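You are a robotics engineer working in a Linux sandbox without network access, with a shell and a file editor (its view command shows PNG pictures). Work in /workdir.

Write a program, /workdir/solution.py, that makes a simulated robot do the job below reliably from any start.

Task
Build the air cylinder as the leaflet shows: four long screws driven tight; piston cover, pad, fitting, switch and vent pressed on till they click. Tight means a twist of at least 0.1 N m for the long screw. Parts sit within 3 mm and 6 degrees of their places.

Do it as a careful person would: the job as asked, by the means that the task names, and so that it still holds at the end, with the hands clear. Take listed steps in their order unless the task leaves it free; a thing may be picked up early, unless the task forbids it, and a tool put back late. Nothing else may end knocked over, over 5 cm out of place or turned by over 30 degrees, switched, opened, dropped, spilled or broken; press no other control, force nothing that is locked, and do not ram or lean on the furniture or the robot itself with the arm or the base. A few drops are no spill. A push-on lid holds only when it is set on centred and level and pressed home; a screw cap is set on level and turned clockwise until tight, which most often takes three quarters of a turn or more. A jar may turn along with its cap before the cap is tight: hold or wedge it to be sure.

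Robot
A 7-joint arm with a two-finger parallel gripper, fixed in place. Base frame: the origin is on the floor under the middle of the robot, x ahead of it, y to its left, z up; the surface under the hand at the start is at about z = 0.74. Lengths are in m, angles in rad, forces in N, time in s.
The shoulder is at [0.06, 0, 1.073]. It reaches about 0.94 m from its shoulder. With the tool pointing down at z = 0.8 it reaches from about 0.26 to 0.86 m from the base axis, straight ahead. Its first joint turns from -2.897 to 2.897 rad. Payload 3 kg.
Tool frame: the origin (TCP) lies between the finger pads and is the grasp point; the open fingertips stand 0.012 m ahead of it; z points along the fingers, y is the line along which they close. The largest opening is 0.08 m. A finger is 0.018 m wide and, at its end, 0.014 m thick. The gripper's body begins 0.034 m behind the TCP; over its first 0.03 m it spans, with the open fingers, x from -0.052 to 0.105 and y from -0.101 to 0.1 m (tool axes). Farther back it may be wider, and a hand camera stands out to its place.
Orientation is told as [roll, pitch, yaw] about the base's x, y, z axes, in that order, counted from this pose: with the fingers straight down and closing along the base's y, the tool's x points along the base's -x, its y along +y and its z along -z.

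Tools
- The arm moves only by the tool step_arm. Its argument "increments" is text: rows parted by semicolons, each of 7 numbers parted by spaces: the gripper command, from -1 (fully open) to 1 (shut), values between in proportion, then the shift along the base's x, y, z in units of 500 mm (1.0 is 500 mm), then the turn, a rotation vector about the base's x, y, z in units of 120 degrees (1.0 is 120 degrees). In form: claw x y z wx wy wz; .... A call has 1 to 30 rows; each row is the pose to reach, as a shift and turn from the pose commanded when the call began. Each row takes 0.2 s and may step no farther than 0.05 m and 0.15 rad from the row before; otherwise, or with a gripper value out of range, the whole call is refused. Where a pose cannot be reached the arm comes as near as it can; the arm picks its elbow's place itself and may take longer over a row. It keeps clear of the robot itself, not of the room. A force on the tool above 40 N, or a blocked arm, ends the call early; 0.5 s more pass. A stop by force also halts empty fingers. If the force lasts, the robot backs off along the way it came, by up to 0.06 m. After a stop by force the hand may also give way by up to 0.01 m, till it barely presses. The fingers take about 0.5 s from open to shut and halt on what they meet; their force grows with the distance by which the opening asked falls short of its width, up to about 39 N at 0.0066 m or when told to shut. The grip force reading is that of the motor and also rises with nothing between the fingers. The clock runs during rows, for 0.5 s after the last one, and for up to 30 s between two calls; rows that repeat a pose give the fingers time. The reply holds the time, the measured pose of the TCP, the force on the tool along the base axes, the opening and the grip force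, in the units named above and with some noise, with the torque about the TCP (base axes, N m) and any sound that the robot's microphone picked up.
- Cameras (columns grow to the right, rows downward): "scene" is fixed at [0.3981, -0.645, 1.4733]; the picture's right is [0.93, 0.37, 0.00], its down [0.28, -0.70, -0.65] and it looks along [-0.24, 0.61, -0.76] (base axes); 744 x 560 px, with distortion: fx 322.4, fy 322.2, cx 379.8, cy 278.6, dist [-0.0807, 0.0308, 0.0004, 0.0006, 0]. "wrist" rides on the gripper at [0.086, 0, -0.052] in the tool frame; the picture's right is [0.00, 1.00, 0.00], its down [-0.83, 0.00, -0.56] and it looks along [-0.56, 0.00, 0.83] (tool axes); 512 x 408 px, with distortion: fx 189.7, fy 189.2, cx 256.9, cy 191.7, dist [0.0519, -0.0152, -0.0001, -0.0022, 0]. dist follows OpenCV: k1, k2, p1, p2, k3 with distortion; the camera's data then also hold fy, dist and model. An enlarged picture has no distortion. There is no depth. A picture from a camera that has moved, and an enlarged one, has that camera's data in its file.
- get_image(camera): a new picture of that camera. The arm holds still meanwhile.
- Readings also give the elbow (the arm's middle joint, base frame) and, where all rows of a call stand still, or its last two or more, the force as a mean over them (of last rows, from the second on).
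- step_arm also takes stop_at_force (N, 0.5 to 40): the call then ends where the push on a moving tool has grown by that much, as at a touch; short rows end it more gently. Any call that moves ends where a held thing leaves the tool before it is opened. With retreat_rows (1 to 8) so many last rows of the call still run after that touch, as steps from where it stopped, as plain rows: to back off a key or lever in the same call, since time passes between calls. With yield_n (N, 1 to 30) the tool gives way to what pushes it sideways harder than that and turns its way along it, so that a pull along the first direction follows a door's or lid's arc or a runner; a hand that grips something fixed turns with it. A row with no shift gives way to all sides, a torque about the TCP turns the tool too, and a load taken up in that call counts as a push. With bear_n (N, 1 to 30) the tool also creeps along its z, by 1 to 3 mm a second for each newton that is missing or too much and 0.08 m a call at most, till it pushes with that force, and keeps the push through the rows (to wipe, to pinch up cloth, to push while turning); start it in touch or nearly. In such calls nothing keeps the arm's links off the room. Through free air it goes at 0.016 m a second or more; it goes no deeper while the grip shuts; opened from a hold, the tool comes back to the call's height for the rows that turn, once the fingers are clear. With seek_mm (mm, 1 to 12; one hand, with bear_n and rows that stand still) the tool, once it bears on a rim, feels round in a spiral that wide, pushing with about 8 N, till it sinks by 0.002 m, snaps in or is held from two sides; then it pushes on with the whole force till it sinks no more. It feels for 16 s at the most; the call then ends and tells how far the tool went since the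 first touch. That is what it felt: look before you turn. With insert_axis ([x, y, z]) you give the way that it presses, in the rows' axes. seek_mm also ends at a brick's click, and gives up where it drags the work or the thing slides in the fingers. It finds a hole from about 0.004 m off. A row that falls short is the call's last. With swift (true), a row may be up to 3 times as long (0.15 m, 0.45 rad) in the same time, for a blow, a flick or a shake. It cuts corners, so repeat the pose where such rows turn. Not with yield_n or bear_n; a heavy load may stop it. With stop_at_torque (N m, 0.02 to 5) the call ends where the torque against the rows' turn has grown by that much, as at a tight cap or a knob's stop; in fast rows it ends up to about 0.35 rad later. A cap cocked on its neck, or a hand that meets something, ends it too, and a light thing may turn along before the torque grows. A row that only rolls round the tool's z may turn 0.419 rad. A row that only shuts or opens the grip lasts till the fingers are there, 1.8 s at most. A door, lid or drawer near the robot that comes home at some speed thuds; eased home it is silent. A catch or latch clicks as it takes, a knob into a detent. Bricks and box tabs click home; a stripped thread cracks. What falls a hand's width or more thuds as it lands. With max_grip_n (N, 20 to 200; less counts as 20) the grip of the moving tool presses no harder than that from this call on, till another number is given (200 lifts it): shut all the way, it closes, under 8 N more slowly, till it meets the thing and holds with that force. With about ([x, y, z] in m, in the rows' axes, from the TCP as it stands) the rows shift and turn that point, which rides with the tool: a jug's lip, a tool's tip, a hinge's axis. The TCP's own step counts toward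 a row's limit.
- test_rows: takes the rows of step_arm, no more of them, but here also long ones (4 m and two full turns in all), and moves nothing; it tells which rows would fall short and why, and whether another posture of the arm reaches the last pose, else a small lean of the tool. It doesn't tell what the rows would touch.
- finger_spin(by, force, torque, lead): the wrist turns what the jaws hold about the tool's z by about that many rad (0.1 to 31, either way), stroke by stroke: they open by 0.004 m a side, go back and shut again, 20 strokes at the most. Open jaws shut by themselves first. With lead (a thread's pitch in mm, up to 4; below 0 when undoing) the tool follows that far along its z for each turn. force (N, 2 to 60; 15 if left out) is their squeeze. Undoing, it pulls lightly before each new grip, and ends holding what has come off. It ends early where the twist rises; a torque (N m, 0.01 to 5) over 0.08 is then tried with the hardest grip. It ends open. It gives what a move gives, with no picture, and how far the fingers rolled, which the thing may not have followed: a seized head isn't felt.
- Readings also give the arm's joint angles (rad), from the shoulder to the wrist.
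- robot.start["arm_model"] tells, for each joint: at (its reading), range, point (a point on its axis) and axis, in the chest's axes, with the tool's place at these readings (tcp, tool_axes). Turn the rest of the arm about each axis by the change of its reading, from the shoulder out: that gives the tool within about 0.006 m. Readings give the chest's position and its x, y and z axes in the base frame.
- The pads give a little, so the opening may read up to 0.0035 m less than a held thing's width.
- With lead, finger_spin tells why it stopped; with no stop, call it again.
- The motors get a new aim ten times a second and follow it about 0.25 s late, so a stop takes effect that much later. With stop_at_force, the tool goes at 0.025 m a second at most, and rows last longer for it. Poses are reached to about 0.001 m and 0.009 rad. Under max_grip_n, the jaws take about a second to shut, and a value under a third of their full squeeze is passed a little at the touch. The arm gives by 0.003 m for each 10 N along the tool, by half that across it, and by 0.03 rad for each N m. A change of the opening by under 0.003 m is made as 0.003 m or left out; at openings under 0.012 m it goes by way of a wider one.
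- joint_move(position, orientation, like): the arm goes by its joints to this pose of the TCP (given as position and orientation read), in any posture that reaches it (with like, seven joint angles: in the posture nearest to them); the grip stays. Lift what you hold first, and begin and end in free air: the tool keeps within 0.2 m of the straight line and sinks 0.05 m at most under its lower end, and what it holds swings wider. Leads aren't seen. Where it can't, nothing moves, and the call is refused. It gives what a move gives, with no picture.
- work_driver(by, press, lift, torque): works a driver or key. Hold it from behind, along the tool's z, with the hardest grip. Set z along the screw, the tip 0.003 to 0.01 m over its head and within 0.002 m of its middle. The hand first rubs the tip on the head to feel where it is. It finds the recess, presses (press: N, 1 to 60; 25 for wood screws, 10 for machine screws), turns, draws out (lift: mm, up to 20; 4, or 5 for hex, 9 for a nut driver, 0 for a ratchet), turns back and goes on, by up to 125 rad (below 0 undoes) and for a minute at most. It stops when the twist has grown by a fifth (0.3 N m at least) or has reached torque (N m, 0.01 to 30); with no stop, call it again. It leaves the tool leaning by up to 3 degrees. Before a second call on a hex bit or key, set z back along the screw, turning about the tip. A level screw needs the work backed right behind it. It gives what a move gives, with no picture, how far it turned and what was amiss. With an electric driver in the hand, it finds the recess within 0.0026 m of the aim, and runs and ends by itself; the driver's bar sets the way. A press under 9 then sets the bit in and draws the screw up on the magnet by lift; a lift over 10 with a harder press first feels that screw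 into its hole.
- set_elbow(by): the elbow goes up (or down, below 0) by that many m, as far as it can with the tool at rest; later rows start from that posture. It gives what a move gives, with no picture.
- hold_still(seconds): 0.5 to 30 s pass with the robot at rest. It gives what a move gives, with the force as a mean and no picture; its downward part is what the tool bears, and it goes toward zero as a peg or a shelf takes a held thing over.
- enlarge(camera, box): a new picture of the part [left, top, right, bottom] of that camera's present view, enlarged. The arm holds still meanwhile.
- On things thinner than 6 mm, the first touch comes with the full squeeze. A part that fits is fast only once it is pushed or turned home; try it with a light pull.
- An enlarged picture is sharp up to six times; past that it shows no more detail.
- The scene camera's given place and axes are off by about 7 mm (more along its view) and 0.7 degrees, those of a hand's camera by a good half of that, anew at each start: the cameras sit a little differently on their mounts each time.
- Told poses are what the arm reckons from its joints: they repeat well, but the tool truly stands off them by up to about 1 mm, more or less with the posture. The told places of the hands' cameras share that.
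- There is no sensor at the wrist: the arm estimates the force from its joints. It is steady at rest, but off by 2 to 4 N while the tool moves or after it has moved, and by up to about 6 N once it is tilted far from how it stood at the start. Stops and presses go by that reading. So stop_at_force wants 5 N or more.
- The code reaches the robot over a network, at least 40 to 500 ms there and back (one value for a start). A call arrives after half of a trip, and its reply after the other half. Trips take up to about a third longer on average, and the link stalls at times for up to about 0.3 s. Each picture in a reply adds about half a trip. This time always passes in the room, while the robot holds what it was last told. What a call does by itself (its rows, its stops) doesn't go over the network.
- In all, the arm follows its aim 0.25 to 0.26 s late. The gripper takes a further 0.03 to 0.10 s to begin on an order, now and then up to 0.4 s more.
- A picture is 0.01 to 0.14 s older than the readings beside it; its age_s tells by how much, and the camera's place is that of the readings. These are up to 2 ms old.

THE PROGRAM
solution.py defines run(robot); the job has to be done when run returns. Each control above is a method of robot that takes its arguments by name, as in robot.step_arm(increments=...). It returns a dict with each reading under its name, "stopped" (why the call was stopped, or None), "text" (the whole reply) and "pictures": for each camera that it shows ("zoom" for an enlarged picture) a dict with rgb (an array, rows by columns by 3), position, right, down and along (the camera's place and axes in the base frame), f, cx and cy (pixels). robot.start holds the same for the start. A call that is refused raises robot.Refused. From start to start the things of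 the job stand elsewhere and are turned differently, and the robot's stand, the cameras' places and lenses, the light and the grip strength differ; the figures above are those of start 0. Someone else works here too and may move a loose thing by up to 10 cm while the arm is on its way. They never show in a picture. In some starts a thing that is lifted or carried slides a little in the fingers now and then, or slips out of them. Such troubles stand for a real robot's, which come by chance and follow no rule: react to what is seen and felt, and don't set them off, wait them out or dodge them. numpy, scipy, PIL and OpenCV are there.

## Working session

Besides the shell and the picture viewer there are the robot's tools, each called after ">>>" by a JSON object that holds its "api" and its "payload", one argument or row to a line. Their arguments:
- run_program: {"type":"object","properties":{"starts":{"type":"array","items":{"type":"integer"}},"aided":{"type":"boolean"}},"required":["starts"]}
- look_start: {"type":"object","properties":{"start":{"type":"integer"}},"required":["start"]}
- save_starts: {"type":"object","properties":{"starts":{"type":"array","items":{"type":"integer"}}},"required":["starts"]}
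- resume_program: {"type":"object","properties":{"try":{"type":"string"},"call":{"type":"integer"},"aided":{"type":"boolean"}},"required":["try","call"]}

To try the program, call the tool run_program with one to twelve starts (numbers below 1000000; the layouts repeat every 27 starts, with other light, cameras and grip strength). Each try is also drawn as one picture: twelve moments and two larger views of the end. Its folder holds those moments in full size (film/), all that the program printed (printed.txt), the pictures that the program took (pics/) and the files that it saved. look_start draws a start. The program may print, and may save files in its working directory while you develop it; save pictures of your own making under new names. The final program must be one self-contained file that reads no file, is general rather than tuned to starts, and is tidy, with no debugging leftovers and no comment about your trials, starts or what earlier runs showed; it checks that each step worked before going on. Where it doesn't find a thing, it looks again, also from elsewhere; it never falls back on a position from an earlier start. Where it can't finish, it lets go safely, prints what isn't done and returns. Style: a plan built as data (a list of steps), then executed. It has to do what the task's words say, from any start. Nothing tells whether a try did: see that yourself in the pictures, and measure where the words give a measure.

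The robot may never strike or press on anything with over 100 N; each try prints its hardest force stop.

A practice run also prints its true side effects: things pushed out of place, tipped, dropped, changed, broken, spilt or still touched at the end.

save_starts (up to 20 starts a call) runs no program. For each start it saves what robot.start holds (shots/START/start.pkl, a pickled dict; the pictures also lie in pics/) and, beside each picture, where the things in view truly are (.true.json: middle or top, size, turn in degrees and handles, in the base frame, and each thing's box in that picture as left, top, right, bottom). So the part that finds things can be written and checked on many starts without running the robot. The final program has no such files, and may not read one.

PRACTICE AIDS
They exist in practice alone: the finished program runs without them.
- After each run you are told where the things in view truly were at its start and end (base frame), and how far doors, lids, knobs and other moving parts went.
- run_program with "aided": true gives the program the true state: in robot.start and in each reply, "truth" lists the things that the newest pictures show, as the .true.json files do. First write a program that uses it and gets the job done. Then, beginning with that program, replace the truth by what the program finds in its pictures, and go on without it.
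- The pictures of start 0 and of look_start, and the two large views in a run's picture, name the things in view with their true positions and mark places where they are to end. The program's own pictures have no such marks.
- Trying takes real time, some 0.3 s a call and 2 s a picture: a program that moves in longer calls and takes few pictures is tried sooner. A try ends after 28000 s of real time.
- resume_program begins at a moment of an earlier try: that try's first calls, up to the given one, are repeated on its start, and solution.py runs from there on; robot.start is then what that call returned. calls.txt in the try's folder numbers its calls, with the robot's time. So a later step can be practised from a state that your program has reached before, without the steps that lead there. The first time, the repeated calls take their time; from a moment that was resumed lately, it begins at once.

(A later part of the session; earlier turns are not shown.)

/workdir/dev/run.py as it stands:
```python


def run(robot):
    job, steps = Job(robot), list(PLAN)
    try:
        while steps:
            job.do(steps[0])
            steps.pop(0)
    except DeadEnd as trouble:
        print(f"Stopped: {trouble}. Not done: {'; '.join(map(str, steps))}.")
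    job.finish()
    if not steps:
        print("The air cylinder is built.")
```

>>> {"api": "run_program", "payload": {
  "starts": [217,218,222,223,224]
}}

```text
start 217: the program ran to its end; ended at 545 s after 302 calls; force stops 0; side effects: none; picture: runs/042_start217/film.png
truly, at the start (base frame, m): piston rod middle [0.098, 0.759, 0.818], turned 143.0 degrees; piston seal middle [0.236, 0.459, 0.744], turned -65.0 degrees; magnet ring middle [0.436, 0.679, 0.744], turned -134.0 degrees; piston seal middle [-0.005, 0.74, 0.744], turned -111.0 degrees; return spring middle [0.159, 0.681, 0.76], turned 139.0 degrees; bumper ring middle [0.084, 0.669, 0.744], turned 0.0 degrees; barrel gasket middle [0.226, 0.575, 0.758], turned -71.0 degrees; cylinder barrel middle [0.553, 0.519, 0.79], turned -112.0 degrees; front cap middle [0.318, 0.408, 0.752], turned -35.0 degrees; rod bush middle [0.645, 0.203, 0.751], turned 38.0 degrees; wiper ring middle [0.366, 0.279, 0.744], turned -173.0 degrees; piston cover middle [0.151, 0.615, 0.744], turned 62.0 degrees; stopper pad middle [0.548, 0.225, 0.751], turned 2.0 degrees; air fitting middle [0.455, 0.591, 0.748], turned 137.0 degrees; vent filter middle [0.324, 0.594, 0.748], turned 127.0 degrees; piston switch middle [0.274, 0.709, 0.775], turned -75.0 degrees
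truly, at the end (base frame, m): piston rod middle [0.4, 0.498, 0.852], turned 120.0 degrees; return spring middle [0.159, 0.681, 0.76], turned 139.0 degrees; bumper ring middle [0.084, 0.669, 0.744], turned 0.0 degrees; barrel gasket middle [0.399, 0.498, 0.776], turned -70.0 degrees; cylinder barrel middle [0.4, 0.498, 0.828], turned -99.0 degrees; front cap middle [0.411, 0.508, 0.884], turned -46.0 degrees; rod bush middle [0.4, 0.498, 0.89], turned 45.0 degrees; wiper ring middle [0.4, 0.499, 0.905], turned -141.0 degrees; piston cover middle [0.151, 0.615, 0.744], turned 62.0 degrees; stopper pad middle [0.4, 0.498, 0.93], turned 3.0 degrees; vent filter middle [0.324, 0.594, 0.748], turned 127.0 degrees; piston switch middle [0.274, 0.709, 0.775], turned -75.0 degrees; long screw middle [0.542, 0.419, 0.815], turned -46.0 degrees; long screw middle [0.57, 0.39, 0.815], turned -46.0 degrees; long screw middle [0.598, 0.362, 0.815], turned -46.0 degrees; long screw middle [0.626, 0.333, 0.815], turned -46.0 degrees
real 1462 s {'joint_move': [46.0, 207.0], 'enlarge': [74.0, 124.0], 'step_arm': [182.0, 787.0]} cpu 244

start 218: the program ran to its end; ended at 769 s after 370 calls; force stops 0; side effects: none; picture: runs/042_start218/film.png
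truly, at the start (base frame, m): piston rod middle [0.214, 0.53, 0.753], turned 119.0 degrees; piston seal middle [0.417, 0.365, 0.744], turned -125.0 degrees; magnet ring middle [0.198, 0.614, 0.744], turned 63.0 degrees; piston seal middle [0.521, 0.525, 0.744], turned 136.0 degrees; return spring middle [0.323, 0.717, 0.76], turned -81.0 degrees; bumper ring middle [0.263, 0.442, 0.744], turned 12.0 degrees; barrel gasket middle [0.355, 0.414, 0.758], turned -47.0 degrees; cylinder barrel middle [0.482, 0.244, 0.79], turned 93.0 degrees; front cap middle [0.607, 0.084, 0.752], turned 136.0 degrees; rod bush middle [0.615, 0.44, 0.751], turned -30.0 degrees; wiper ring middle [0.811, -0.045, 0.744], turned 118.0 degrees; piston cover middle [0.139, 0.511, 0.744], turned -136.0 degrees; stopper pad middle [0.715, 0.307, 0.751], turned 137.0 degrees; air fitting middle [0.305, 0.524, 0.748], turned -39.0 degrees; vent filter middle [0.54, 0.648, 0.748], turned -15.0 degrees; piston switch middle [0.42, 0.526, 0.775], turned -42.0 degrees
truly, at the end (base frame, m): return spring middle [0.323, 0.717, 0.76], turned -81.0 degrees; bumper ring middle [0.263, 0.442, 0.744], turned 12.0 degrees; barrel gasket middle [0.541, 0.357, 0.776], turned -71.0 degrees; cylinder barrel middle [0.541, 0.357, 0.828], turned 92.0 degrees; front cap middle [0.552, 0.369, 0.884], turned -45.0 degrees; rod bush middle [0.541, 0.357, 0.89], turned -75.0 degrees; wiper ring middle [0.541, 0.357, 0.905], turned -177.0 degrees; piston cover middle [0.139, 0.511, 0.744], turned -136.0 degrees; stopper pad middle [0.541, 0.357, 0.93], turned -167.0 degrees; air fitting middle [0.305, 0.524, 0.748], turned -39.0 degrees; vent filter middle [0.54, 0.648, 0.748], turned -15.0 degrees; piston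 switch middle [0.42, 0.526, 0.775], turned -42.0 degrees; long screw middle [0.691, 0.144, 0.815], turned -46.0 degrees; long screw middle [0.719, 0.115, 0.815], turned -46.0 degrees; long screw middle [0.747, 0.087, 0.815], turned -46.0 degrees; long screw middle [0.775, 0.058, 0.815], turned -46.0 degrees
While trying to put the bush in its place: things about the bush are not where they were.
While trying to put the pad in its place: things about the pad are not where they were.
real 1631 s {'joint_move': [61.0, 302.0], 'enlarge': [90.0, 175.0], 'step_arm': [217.0, 820.0]} cpu 257

start 222: the program ran to its end; ended at 656 s after 357 calls; force stops 0; side effects: none; picture: runs/042_start222/film.png
truly, at the start (base frame, m): piston rod middle [0.134, 0.591, 0.818], turned -13.0 degrees; piston seal middle [-0.142, 0.647, 0.744], turned 77.0 degrees; magnet ring middle [0.05, 0.455, 0.744], turned -89.0 degrees; piston seal middle [0.308, 0.42, 0.744], turned 21.0 degrees; return spring middle [0.081, 0.554, 0.76], turned 17.0 degrees; bumper ring middle [-0.129, 0.583, 0.744], turned -134.0 degrees; barrel gasket middle [0.158, 0.476, 0.758], turned -26.0 degrees; cylinder barrel middle [0.357, 0.731, 0.79], turned -130.0 degrees; front cap middle [0.426, 0.458, 0.754], turned 26.0 degrees; rod bush middle [0.711, 0.464, 0.751], turned -63.0 degrees; wiper ring middle [0.603, 0.486, 0.744], turned 76.0 degrees; piston cover middle [0.19, 0.697, 0.744], turned 141.0 degrees; stopper pad middle [0.549, 0.463, 0.751], turned -175.0 degrees; air fitting middle [0.035, 0.48, 0.748], turned 32.0 degrees; vent filter middle [-0.043, 0.577, 0.748], turned 17.0 degrees; piston switch middle [0.103, 0.664, 0.775], turned -2.0 degrees
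truly, at the end (base frame, m): return spring middle [0.081, 0.554, 0.76], turned 17.0 degrees; bumper ring middle [-0.129, 0.583, 0.744], turned -134.0 degrees; barrel gasket middle [0.28, 0.585, 0.776], turned -29.0 degrees; cylinder barrel middle [0.28, 0.585, 0.828], turned -124.0 degrees; front cap middle [0.28, 0.6, 0.884], turned 0.0 degrees; rod bush middle [0.28, 0.585, 0.89], turned 43.0 degrees; wiper ring middle [0.28, 0.585, 0.905], turned 79.0 degrees; piston cover middle [0.19, 0.697, 0.744], turned 141.0 degrees; stopper pad middle [0.28, 0.585, 0.93], turned 68.0 degrees; air fitting middle [0.035, 0.48, 0.748], turned 32.0 degrees; vent filter middle [-0.043, 0.577, 0.748], turned 17.0 degrees; piston switch middle [0.103, 0.664, 0.775], turned -2.0 degrees; long screw middle [0.557, 0.574, 0.815], turned -8.0 degrees; long screw middle [0.597, 0.568, 0.815], turned -8.0 degrees; long screw middle [0.636, 0.563, 0.815], turned -8.0 degrees; long screw middle [0.676, 0.557, 0.815], turned -8.0 degrees
real 1560 s {'joint_move': [55.0, 240.0], 'enlarge': [85.0, 159.0], 'step_arm': [215.0, 816.0]} cpu 248

start 223: the program ran to its end; ended at 643 s after 364 calls; force stops 0; side effects: none; picture: runs/042_start223/film.png
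truly, at the start (base frame, m): piston rod middle [0.577, 0.189, 0.818], turned 105.0 degrees; piston seal middle [0.599, -0.022, 0.744], turned -167.0 degrees; magnet ring middle [0.52, -0.217, 0.744], turned 9.0 degrees; piston seal middle [0.863, 0.259, 0.744], turned -128.0 degrees; return spring middle [0.788, 0.17, 0.76], turned 109.0 degrees; bumper ring middle [0.572, 0.088, 0.744], turned 107.0 degrees; barrel gasket middle [0.516, -0.005, 0.758], turned -75.0 degrees; cylinder barrel middle [0.596, -0.637, 0.79], turned -92.0 degrees; front cap middle [0.641, -0.312, 0.756], turned 156.0 degrees; rod bush middle [0.484, -0.637, 0.751], turned -90.0 degrees; wiper ring middle [0.773, -0.294, 0.744], turned 6.0 degrees; piston cover middle [0.521, 0.259, 0.744], turned -77.0 degrees; stopper pad middle [0.507, -0.469, 0.751], turned 46.0 degrees; air fitting middle [0.539, -0.095, 0.748], turned 127.0 degrees; vent filter middle [0.643, -0.031, 0.748], turned -5.0 degrees; piston switch middle [0.699, -0.006, 0.775], turned -92.0 degrees
truly, at the end (base frame, m): piston rod middle [0.635, -0.18, 0.852], turned 69.0 degrees; return spring middle [0.788, 0.17, 0.76], turned 109.0 degrees; bumper ring middle [0.572, 0.088, 0.744], turned 107.0 degrees; barrel gasket middle [0.635, -0.179, 0.776], turned -91.0 degrees; cylinder barrel middle [0.635, -0.18, 0.828], turned -26.0 degrees; front cap middle [0.65, -0.18, 0.884], turned -90.0 degrees; rod bush middle [0.635, -0.18, 0.89], turned 3.0 degrees; wiper ring middle [0.635, -0.18, 0.905], turned 109.0 degrees; piston cover middle [0.521, 0.259, 0.744], turned -77.0 degrees; stopper pad middle [0.635, -0.18, 0.93], turned 12.0 degrees; air fitting middle [0.539, -0.095, 0.748], turned 127.0 degrees;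 vent filter middle [0.643, -0.031, 0.748], turned -5.0 degrees; piston switch middle [0.699, -0.006, 0.775], turned -92.0 degrees; long screw middle [0.631, -0.448, 0.815], turned -92.0 degrees; long screw middle [0.629, -0.488, 0.815], turned -92.0 degrees; long screw middle [0.628, -0.528, 0.815], turned -92.0 degrees
While trying to put the wiper in its place: the wiper is stuck above its seat.
real 1655 s {'joint_move': [60.0, 349.0], 'enlarge': [94.0, 169.0], 'step_arm': [210.0, 778.0]} cpu 231

start 224: the program ran to its end; ended at 685 s after 354 calls; force stops 0; side effects: none; picture: runs/042_start224/film.png
truly, at the start (base frame, m): piston rod middle [0.456, 0.575, 0.818], turned -148.0 degrees; piston seal middle [0.391, 0.544, 0.744], turned -60.0 degrees; magnet ring middle [0.069, 0.686, 0.744], turned -33.0 degrees; piston seal middle [0.162, 0.571, 0.744], turned -178.0 degrees; return spring middle [0.068, 0.793, 0.76], turned 65.0 degrees; bumper ring middle [0.207, 0.629, 0.744], turned -108.0 degrees; barrel gasket middle [0.301, 0.507, 0.758], turned -47.0 degrees; cylinder barrel middle [0.544, 0.53, 0.79], turned -48.0 degrees; front cap middle [0.393, 0.344, 0.752], turned 172.0 degrees; rod bush middle [0.538, 0.146, 0.751], turned -37.0 degrees; wiper ring middle [0.59, 0.445, 0.744], turned -60.0 degrees; piston cover middle [0.123, 0.724, 0.744], turned -75.0 degrees; stopper pad middle [0.731, 0.01, 0.751], turned 69.0 degrees; air fitting middle [0.246, 0.591, 0.748], turned -126.0 degrees; vent filter middle [0.192, 0.551, 0.748], turned -99.0 degrees; piston switch middle [0.364, 0.633, 0.775], turned -55.0 degrees
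truly, at the end (base frame, m): return spring middle [0.068, 0.793, 0.76], turned 65.0 degrees; bumper ring middle [0.207, 0.629, 0.744], turned -108.0 degrees; barrel gasket middle [0.471, 0.428, 0.776], turned -67.0 degrees; cylinder barrel middle [0.471, 0.427, 0.828], turned -50.0 degrees; front cap middle [0.482, 0.438, 0.884], turned -45.0 degrees; rod bush middle [0.471, 0.427, 0.89], turned 106.0 degrees; wiper ring middle [0.47, 0.427, 0.905], turned -56.0 degrees; piston cover middle [0.123, 0.724, 0.744], turned -75.0 degrees; stopper pad middle [0.47, 0.427, 0.93], turned -58.0 degrees; air fitting middle [0.246, 0.591, 0.748], turned -126.0 degrees; vent filter middle [0.192, 0.551, 0.748], turned -99.0 degrees; piston switch middle [0.364, 0.633, 0.775], turned -55.0 degrees; long screw middle [0.616, 0.205, 0.815], turned -55.0 degrees; long screw middle [0.639, 0.172, 0.815], turned -55.0 degrees; long screw middle [0.662, 0.14, 0.815], turned -55.0 degrees; electric cross screwdriver middle [0.717, 0.278, 0.899], turned -52.0 degrees
While trying to put the magnet in its place: the fingers cannot get at the top of the magnet.
While trying to put the bush in its place: the bush has gone astray.
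real 1692 s {'joint_move': [59.0, 342.0], 'enlarge': [87.0, 161.0], 'step_arm': [207.0, 759.0]} cpu 321
```

```bash
cd /workdir; ls runs | tail -20; cat dev/lg.sh; wc -l dev/src/*.py dev/run.py; cat dev/final.sh
```

```text
038_start208
039_start208
040_start208
041_start216
041_start217
041_start218
041_start219
041_start220
041_start221
041_start222
041_start223
041_start224
041_start225
041_start234
041_start238
042_start217
042_start218
042_start222
042_start223
042_start224
#!/bin/sh
grep -v '  confirm\|  found\| aim \|pressing\|rehearsed\|step_arm: stopped=stopped in row .*changed\|draw out\|STATE\| grip ' /workdir/runs/$1/log.txt | cut -c1-${2:-150}
   131 dev/src/10_basics.py
   198 dev/src/20_shapes.py
   215 dev/src/30_models.py
   227 dev/src/40_sight.py
   293 dev/src/45_finding.py
   221 dev/src/50_arm.py
   143 dev/src/60_room.py
   198 dev/src/70_survey.py
   208 dev/src/80_grasp.py
   167 dev/src/85_untangle.py
   292 dev/src/90_skills.py
   336 dev/src/95_plan.py
    13 dev/run.py
  2642 total
#!/bin/sh
cd /workdir; cat dev/src/*.py dev/run.py | grep -v '^ *NOTE(' > solution.py; python3 -c "import ast;ast.parse(open('solution.py').read())"; grep -c NOTE solution.py; wc solution.py
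```

```bash
cd /workdir; dev/lg.sh 042_start224 | cut -c1-220 | head -150
```

```text
   0.0 == DO find the fixture, the parts and the driver
  27.6 == DO put the gasket in its place
  27.6 plan gasket cost=[0.91 0.75] fall=5.00 tilt=[-0.00 0.01]
  75.1   holds fits=[0.47 0.45 0.32 0.41 0.35 0.35]
  77.4   holds fits=[0.48 0.47 0.45 0.42 0.41 0.36]
  80.2 lowered short=1.40 fall=5.00 force=[0.40 1.50 1.80]
  83.3 locate gasket score=0.54 off=[0.38 0.09 -0.55] lean=0.19 yaw=0.00 shift=[0.39 0.57 0.07] #4
  83.3 == DO put the rod in its place
  83.3 plan rod cost=[0.00 0.00] fall=0.00 tilt=[0.00 0.01]
 100.9   holds fits=[0.61 0.59 0.58 0.27 0.42 0.52]
 103.2   holds fits=[0.60 0.58 0.57 0.53 0.46 0.50]
 105.4 lowered short=-0.50 fall=0.00 force=[-1.40 -0.40 -1.80]
 108.2 locate rod score=0.53 off=[0.13 -0.19 -0.13] lean=0.06 yaw=0.00 shift=[0.25 0.43 -0.30] #8
 108.2 == DO put the seal in its place
 108.2 plan seal cost=[0.25 3.31] fall=110.35 tilt=[5.00 5.01]
 124.8   holds fits=[0.76 0.74 0.74 0.71 0.70 0.68]
 127.5   holds fits=[0.77 0.78 0.76 0.73 0.71 0.69]
 131.1 lowered short=-0.05 fall=110.35 force=[-2.20 -0.90 -0.10]
 135.0 locate seal score=0.69 off=[0.10 -0.45 0.19] lean=0.31 yaw=0.00 shift=[0.53 0.02 -0.59] #12
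 135.0 == DO put the magnet in its place
 135.0 plan magnet cost=[0.05 3.10] fall=103.30 tilt=[0.00 0.01]
 152.3   holds fits=[0.80 0.78 0.76 0.73 0.71 0.69]
 156.0   holds fits=[0.81 0.80 0.78 0.75 0.73 0.70]
 159.5 lowered short=0.10 fall=103.30 force=[-1.70 -0.30 0.90]
 162.2    step_arm: stopped=None F=[-1.80 1.20 0.40] heard=thud
 163.8 locate magnet score=0.40 off=[0.87 0.46 11.82] lean=18.18 yaw=0.00 shift=[0.51 -0.12 -0.69] #16
 163.8 locate magnet score=0.43 off=[1.32 0.88 10.20] lean=17.66 yaw=0.00 shift=[0.24 -0.30 -0.30] #17
 163.8 TROUBLE the fingers cannot get at the top of the magnet 
 167.8 locate magnet score=0.15 off=[0.00 0.00 0.00] lean=0.01 yaw=0.00 shift=[0.42 -0.25 -0.24] #18
 167.8 locate magnet score=0.35 off=[0.08 -0.17 14.42] lean=18.69 yaw=0.00 shift=[0.27 -0.11 -0.30] #19
 184.1 touch height=0.25 fall=0.00 force=[-1.60 -1.70 3.80]
 186.3 == DO put the seal in its place
 186.3 plan seal cost=[0.59 2.81] fall=93.55 tilt=[10.00 10.01]
 209.6   holds fits=[0.78 0.76 0.74 0.71 0.69 0.67]
 212.6   holds fits=[0.78 0.77 0.75 0.72 0.69 0.68]
 215.3 lowered short=-0.54 fall=93.55 force=[-0.90 0.60 0.70]
 217.7    step_arm: stopped=None F=[-1.50 -1.20 -0.50] heard=thud
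 219.3 locate seal score=0.72 off=[-0.18 -0.17 0.57] lean=0.43 yaw=0.00 shift=[0.42 -0.01 -0.76] #23
 219.3 == DO put the barrel in its place
 219.3 plan barrel cost=[0.04 1.37] fall=25.72 tilt=[10.00 10.01]
 233.6   holds fits=[0.73 0.71 0.69 0.66 0.65 0.63]
 240.7   holds fits=[0.69 0.68 0.66 0.63 0.61 0.61]
 244.0 lowered short=0.06 fall=25.72 force=[-0.70 -0.70 -1.80]
 246.8 locate barrel score=0.62 off=[0.33 -0.10 1.10] lean=0.16 yaw=0.00 shift=[0.46 0.19 -0.61] #27
 246.8 == DO put the front cap in its place
 246.8 plan front cap cost=[1.47 0.19] fall=2.01 tilt=[40.00 40.01]
 265.5   holds fits=[0.66 0.64 0.66 0.55 0.52 0.52]
 269.8   holds fits=[0.73 0.73 0.71 0.69 0.51 0.50]
 272.7 lowered short=0.28 fall=2.01 force=[-0.80 -1.00 -0.80]
 275.4 locate front cap score=0.86 off=[0.59 -0.32 0.52] lean=0.49 yaw=-0.02 shift=[0.49 -0.02 -0.15] #31
 275.4 XX bush up=1.00
 275.4 XX turning, fall 21
 275.4 Transfer bush cost=0.15 opening=44.00 tilt=-10.00
 300.6   nearby bush here=0.03 there=0.31 shift=[-38.47 -2.76 -2.45]
 300.6 XX bush up=-1.00
 300.6 == DO put the bush in its place
 300.6 making room for bush 
 300.6 Transfer bush cost=0.95 opening=35.50 tilt=-30.23
 360.6 plan bush cost=[0.35 2.13] fall=10.63 tilt=[0.38 -74.99]
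 381.0    REFUSED joint_move: it found no way there; nothing moved
 385.9    step_arm: stopped=stopped in row 20: the held thing left the tool; the command F=[-1.90 -0.30 0.90] heard=thud
 385.9 TROUBLE the bush has gone astray 
 391.2 making room for bush 
 391.2 Transfer bush cost=0.89 opening=35.50 tilt=-29.98
 447.7   nearby bush here=0.10 there=0.16 shift=[17.47 24.86 0.01]
 455.2 plan bush cost=[0.22 2.01] fall=8.39 tilt=[9.33 85.00]
 476.6   holds fits=[0.50 0.48 0.46 0.43 0.42 0.41]
 479.6   holds fits=[0.48 0.47 0.45 0.42 0.40 0.40]
 483.7 lowered short=0.56 fall=8.39 force=[-1.20 -1.70 1.60]
 486.4 locate bush score=0.67 off=[0.48 -0.47 1.05] lean=0.20 yaw=0.00 shift=[-0.08 0.39 -0.35] #40
 486.4 == DO put the wiper in its place
 486.4 plan wiper cost=[0.51 0.79] fall=6.17 tilt=[25.00 25.01]
 504.2   holds fits=[0.52 0.50 0.48 0.45 0.42 0.42]
 507.3   holds fits=[0.50 0.49 0.47 0.45 0.42 0.42]
 510.8 lowered short=0.28 fall=6.17 force=[-1.30 0.80 -0.10]
 513.9 locate wiper score=0.50 off=[-0.30 -0.03 1.07] lean=0.89 yaw=0.00 shift=[0.73 -0.21 -0.13] #44
 513.9 XX pad up=1.00
 513.9 XX turning, fall 29
 513.9 Transfer pad cost=0.24 opening=50.00 tilt=-15.00
 544.4 XX pad up=0.00
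 544.4 XX turning, fall 37
 544.4 Transfer pad cost=2.28 opening=50.00 tilt=-15.01
 578.2 XX pad up=-1.00
 578.2 == DO put the pad in its place
 578.2 making room for pad 
 578.2 Transfer pad cost=0.41 opening=50.00 tilt=-25.34
 639.0 plan pad cost=[0.21 0.87] fall=0.00 tilt=[1.16 90.00]
 661.0   holds fits=[0.59 0.57 0.59 0.56 0.53 0.54]
 663.4   holds fits=[0.59 0.64 0.62 0.59 0.55 0.58]
 666.8 lowered short=0.19 fall=0.00 force=[-1.70 -3.20 0.70]
 669.6 locate pad score=0.73 off=[-0.06 -0.01 -0.63] lean=0.60 yaw=0.00 shift=[0.41 -0.08 0.08] #51
 669.6 == DO press the pad on till it clicks
 678.4 touch height=1.03 fall=0.00 force=[-2.00 -0.60 0.70]
 682.3    step_arm: stopped=None F=[-4.50 -2.30 19.60] heard=snap
```

```bash
cd /workdir; cat dev/src/10_basics.py dev/src/20_shapes.py
```

```text
"""Builds the air cylinder of the leaflet.

The wrist camera is calibrated on the fixture and the bench is surveyed. Every
part is then measured where it lies, gripped clear of its neighbours, measured
again in the fingers, set in its place and checked there.
"""
from contextlib import suppress
from copy import copy
from dataclasses import dataclass, field, replace
from functools import cached_property, lru_cache
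from heapq import heapify, heappop, heappush
from itertools import cycle, product
from operator import attrgetter, itemgetter

import cv2
import numpy as np
from scipy.optimize import least_squares
from scipy.spatial import cKDTree
from scipy.spatial.transform import Rotation

MM = 0.001
DEG = np.pi / 180
EX, EY, UP = np.eye(3)
BENCH_Z = 0.74
SKIN_STEP = 4 * MM
TOOL_DOWN = np.diag([-1.0, 1.0, -1.0])
WIDE_OPEN = 0.08
NO_PAINT = ""                   # for a body whose colour tells nothing


class Trouble(Exception):
    """A step did not work as it should."""


class DeadEnd(Exception):
    """There is no way to go on with the job."""


class Lost(Trouble):
    """A part has gone astray near the hand."""

    def __init__(self, kind):
        super().__init__(f"the {kind.name} has gone astray")
        self.kind = kind


# ---------------------------------------------------------------- geometry

def unit(v):
    return v / (np.linalg.norm(v, axis=-1, keepdims=True) + 1e-12)


def length(v):
    return float(np.linalg.norm(v))


def flat(v):
    return np.array([v[0], v[1], 0.0])


def turn(rotvec):
    return cv2.Rodrigues(np.asarray(rotvec, float))[0]


def turn_between(a, b):
    """The shortest turn that takes direction a to direction b."""
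    return turn(unit(np.cross(a, b)) * angle_between(a, b))


def rotvec_of(rot):
    return Rotation.from_matrix(rot).as_rotvec()


def angle_between(a, b):
    return float(np.arctan2(length(np.cross(a, b)), np.dot(a, b)))


def heading(v):
    return float(np.arctan2(v[1], v[0]))


def wrap(angle, period=2 * np.pi):
    return (angle + period / 2) % period - period / 2


def pose(p=(0, 0, 0), rot=None):
    t = np.eye(4)
    t[:3, 3] = p
    if rot is not None:
        t[:3, :3] = rot
    return t


def inverse(t):
    return pose(-t[:3, :3].T @ t[:3, 3], t[:3, :3].T)


def apply(t, points):
    return np.asarray(points, float) @ t[:3, :3].T + t[:3, 3]


def shifted(t, by):
    return pose(t[:3, 3] + by, t[:3, :3])


def at_height(t, z):
    return shifted(t, UP * (z - t[2, 3]))


def nudged(t, x, pivot=None):
    """The pose shifted by x[:3] and turned by x[3:] about a pivot, or else its own origin."""
    rot = turn(x[3:6])
    pivot = t[:3, 3] if pivot is None else pivot
    return pose(pivot + x[:3] + rot @ (t[:3, 3] - pivot), rot @ t[:3, :3])


def blend(a, b, share):
    rot = turn(share * rotvec_of(b[:3, :3] @ a[:3, :3].T)) @ a[:3, :3]
    return pose(a[:3, 3] + share * (b[:3, 3] - a[:3, 3]), rot)


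def spins_of(count):
    """Evenly spaced turns about z, as poses."""
    return [pose(rot=turn(UP * angle)) for angle in np.linspace(0, 2 * np.pi, count, endpoint=False)]


def tool_axes(yaw, tilt=0.0):
    """Fingers down with the camera behind them as seen along yaw; a positive
    tilt raises the camera's side."""
    return turn(UP * yaw) @ turn(EY * tilt) @ TOOL_DOWN

# ---------------------------------------------------------------- shapes

def box_crossing(points, way, half):
    """How far from the points lines along way enter and leave a box about the origin."""
    rate = 1 / np.where(np.abs(way) < 1e-9, 1e-9, way)
    middle, span = -points * rate, half * np.abs(rate)
    enter, leave = (middle - span).T, (middle + span).T
    return np.maximum(np.maximum(enter[0], enter[1]), enter[2]), np.minimum(np.minimum(leave[0], leave[1]), leave[2])


class Block:
    """A box between two corners, with rounded edges, in mm."""

    def __init__(self, paint, low, high, rounding=0.0):
        self.paint, self.rounding, self.lines = paint, rounding * MM, []
        low, high = np.array(low) * MM, np.array(high) * MM
        self.centre, self.half = (low + high) / 2, np.abs(high - low) / 2

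    def distance(self, points):
        q = np.abs(points - self.centre) - self.half
        return np.linalg.norm(np.maximum(q, 0), axis=-1) + np.minimum(q.max(-1), 0)

    def hides(self, points, way):
        enter, leave = box_crossing(points - self.centre, way, self.half - 0.3 * self.rounding - 0.1 * MM)
        return np.minimum(leave, 1) > np.maximum(enter, 0)

    def outline(self, eye):
        """The twelve edges, each where an eye sees it on its rounding."""
        lines, core = [], self.half - self.rounding
        for along, u, v in (np.roll(np.eye(3), k, 0) for k in range(3)):
            for out in (u + v, u - v, v - u, -u - v):
                middle = self.centre + core * out
                side = unit(u * ((eye - middle) @ v) - v * ((eye - middle) @ u))
                side *= np.sign(side @ out)
                way = side if (side * out >= 0).all() else unit(out)
                lines.append(middle + self.rounding * way + np.outer([-1, 1], core * along))
        return lines

    def skin(self):
        step = max(SKIN_STEP, length(self.half) / 25)
        ticks = [np.linspace(-h, h, int(2 * h / step) + 2) for h in self.half]
        grid = np.stack(np.meshgrid(*ticks), -1).reshape(-1, 3)
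        grid = grid[(np.abs(grid) > self.half - 1e-9).any(1)]
        core = np.clip(grid, self.rounding - self.half, self.half - self.rounding)
        return self.centre + core + self.rounding * unit(grid - core)


class Lathe:
    """A turned body, from its outer and inner profiles: (radius, height) in mm."""

    def __init__(self, paint, outer, inner=(), edges=True):
        self.paint = paint
        self.outer = np.array(outer, float) * MM
        self.inner = np.array(inner, float).reshape(-1, 2) * MM
        low, high = self.outer[0, 1], self.outer[-1, 1]
        self.centre = UP * (low + high) / 2
        self.half = np.array([self.outer[:, 0].max(), self.outer[:, 0].max(), (high - low) / 2])
        self.bands = [(a, b) for a, b in zip(self.outer, self.outer[1:]) if b[1] > a[1]]
        self.lines = [circle(r / MM, z / MM) for r, z in [*self.outer, *self.inner] if edges]

    def distance(self, points):
        """The distance from the body with its bore filled."""
        r, z = np.hypot(points[..., 0], points[..., 1]), points[..., 2]
        gaps = []
        for a, b in self.bands:
            side, end = r - max(a[0], b[0]), np.maximum(a[1] - z, z - b[1])
            gaps.append(np.hypot(np.maximum(side, 0), np.maximum(end, 0))
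                        + np.minimum(np.maximum(side, end), 0))
        return np.min(gaps, 0)

    def contains(self, points):
        r, z = np.hypot(points[..., 0], points[..., 1]), points[..., 2]
        slack = 0.1 * MM
        inside = (z > self.outer[0, 1] + slack) & (z < self.outer[-1, 1] - slack)
        for dz in (-slack / 2, slack / 2):
            inside &= r < np.interp(z + dz, self.outer[:, 1], self.outer[:, 0]) - slack
            if len(self.inner):
                inside &= r > np.interp(z + dz, self.inner[:, 1], self.inner[:, 0]) + slack
        return inside

    def hides(self, points, way):
        enter, leave = box_crossing(points - self.centre, way, self.half)
        enter, leave = np.maximum(enter, 0), np.minimum(leave, 1)
        hidden = leave > enter
        steps = enter[hidden, None] + (leave - enter)[hidden, None] * np.linspace(0.05, 1, 32) ** 2
        hidden[hidden] = self.contains(points[hidden, None] + steps[..., None] * way[hidden, None]).any(1)
        return hidden

    def outline(self, eye):
        """The lines along which the body's sides turn away from an eye."""
        lines = []
        for a, b in self.bands:
            slope = (b[0] - a[0]) / (b[1] - a[1])
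            cos = (a[0] + slope * (eye[2] - a[1])) / (np.hypot(eye[0], eye[1]) + 1e-9)
            if abs(cos) < 1 and b[1] - a[1] > 2 * MM:
                for side in (-1, 1):
                    out = turn(UP * (heading(eye) + side * np.arccos(cos)))[:, 0]
                    lines.append(np.array([out * r + UP * z for r, z in (a, b)]))
        return lines

    def skin(self):
        bore = self.inner if len(self.inner) else self.outer[[0, -1]] * [0, 1]
        rim = np.vstack([bore[:1], self.outer, bore[::-1] if len(self.inner) else bore[1:]])
        rings = []
        for a, b in zip(rim, rim[1:]):
            for r, z in np.linspace(a, b, int(length(b - a) / SKIN_STEP) + 2)[:-1]:
                phi = np.linspace(0, 2 * np.pi, int(2 * np.pi * r / SKIN_STEP) + 2)[:-1]
                rings.append(np.stack([r * np.cos(phi), r * np.sin(phi), z + 0 * phi], 1))
        return np.vstack(rings)


class Coil(Lathe):
    """A wire spring with a closed turn at each end, in mm. Its outline is that of the wire, and it hides nothing."""

    def __init__(self, paint, radius, wire, height, turns):
        super().__init__(paint, [(radius + wire, 0), (radius + wire, height)],
                         [(radius - wire, 0), (radius - wire, height)], edges=False)
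        run = np.linspace(0, turns, 200)
        z = np.interp(run, [0, 1, turns - 1, turns], [wire, 3.2 * wire, height - 3.2 * wire, height - wire])
        self.path = MM * np.stack([radius * np.cos(2 * np.pi * run), radius * np.sin(2 * np.pi * run), z], 1)
        self.wire = wire * MM

    def hides(self, points, way):
        return np.zeros(len(points), bool)

    def outline(self, eye):
        side = self.wire * unit(np.cross(np.gradient(self.path, axis=0), eye - self.path))
        return [self.path + side, self.path - side]


class Nut(Lathe):
    """A hexagon with a flat toward x, from its width across the flats and its two heights, in mm."""

    def __init__(self, paint, flats, low, high):
        super().__init__(paint, [(flats / 2, low), (flats / 2, high)], edges=False)
        corners = [flats / 3 ** 0.5 * turn(UP * angle * DEG)[:, 0] for angle in range(30, 391, 60)]
        for a, b in zip(corners, corners[1:]):
            ends = MM * np.array([b + UP * low, a + UP * low, a + UP * high, b + UP * high])
            self.lines += [ends[:2], ends[1:3], ends[2:]]

    def outline(self, eye):
        return []

    def skin(self):
        return np.vstack([super().skin(), *self.lines[1::3]])


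def circle(radius, z, at=(0, 0)):
    phi = np.linspace(0, 2 * np.pi, 97)
    return MM * np.stack([at[0] + radius * np.cos(phi), at[1] + radius * np.sin(phi), z + 0 * phi], 1)


def rectangle(x0, y0, x1, y1, z):
    corners = MM * np.array([[x0, y0, z], [x1, y0, z], [x1, y1, z], [x0, y1, z]])
    return [corners[[i, (i + 1) % 4]] for i in range(4)]


def ring(paint, outer, inner, height, bevel=1.0, lead=1.0):
    ro, ri = outer / 2, inner / 2
    side = [(ro - bevel, 0), (ro, bevel), (ro, height - bevel), (ro - bevel, height)]
    bore = [(ri + lead, 0), (ri, lead), (ri, height - lead), (ri + lead, height)]
    return Lathe(paint, side if bevel else side[1:3], bore if lead else bore[1:3])


class Shape:
    """Solid bodies and further visible lines, in a thing's own frame."""

    def __init__(self, *solids, lines=()):
        self.solids = solids
        self.lines = [line for solid in solids for line in solid.lines] + list(lines)
        skins = [solid.skin() for solid in solids]
        self.skin = np.vstack(skins)
        paints = np.repeat([solid.paint for solid in solids], [len(skin) for skin in skins])
        self.painted = {paint: self.skin[paints == paint] for paint in sorted(set(paints.tolist()) - {NO_PAINT})}
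        self.centre = (self.skin.min(0) + self.skin.max(0)) / 2
        self.radius = float(np.linalg.norm(self.skin - self.centre, axis=1).max())

    def distance(self, points):
        return np.min([solid.distance(points) for solid in self.solids], 0)

    def hides(self, points, eye):
        """Which points the shape hides from an eye, all in the shape's frame."""
        return np.any([solid.hides(points, eye - points) for solid in self.solids], 0)

    def edges(self, eye, step):
        """Points along the lines that an eye sees, and the lines' directions there."""
        points, ways = [], []
        for line in self.lines + [line for solid in self.solids for line in solid.outline(eye)]:
            run = np.r_[0, np.cumsum(np.linalg.norm(np.diff(line, axis=0), axis=1))]
            count = max(2, round(run[-1] / step))
            at = (np.arange(count) + 0.5) / count * run[-1]
            points.append(np.stack([np.interp(at, run, line[:, k]) for k in range(3)], 1))
            ways.append(unit(np.diff(line, axis=0))[np.searchsorted(run, at) - 1])
        points, ways = np.vstack(points), np.vstack(ways)
        seen = ~self.hides(points, eye)
        return points[seen], ways[seen]
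```

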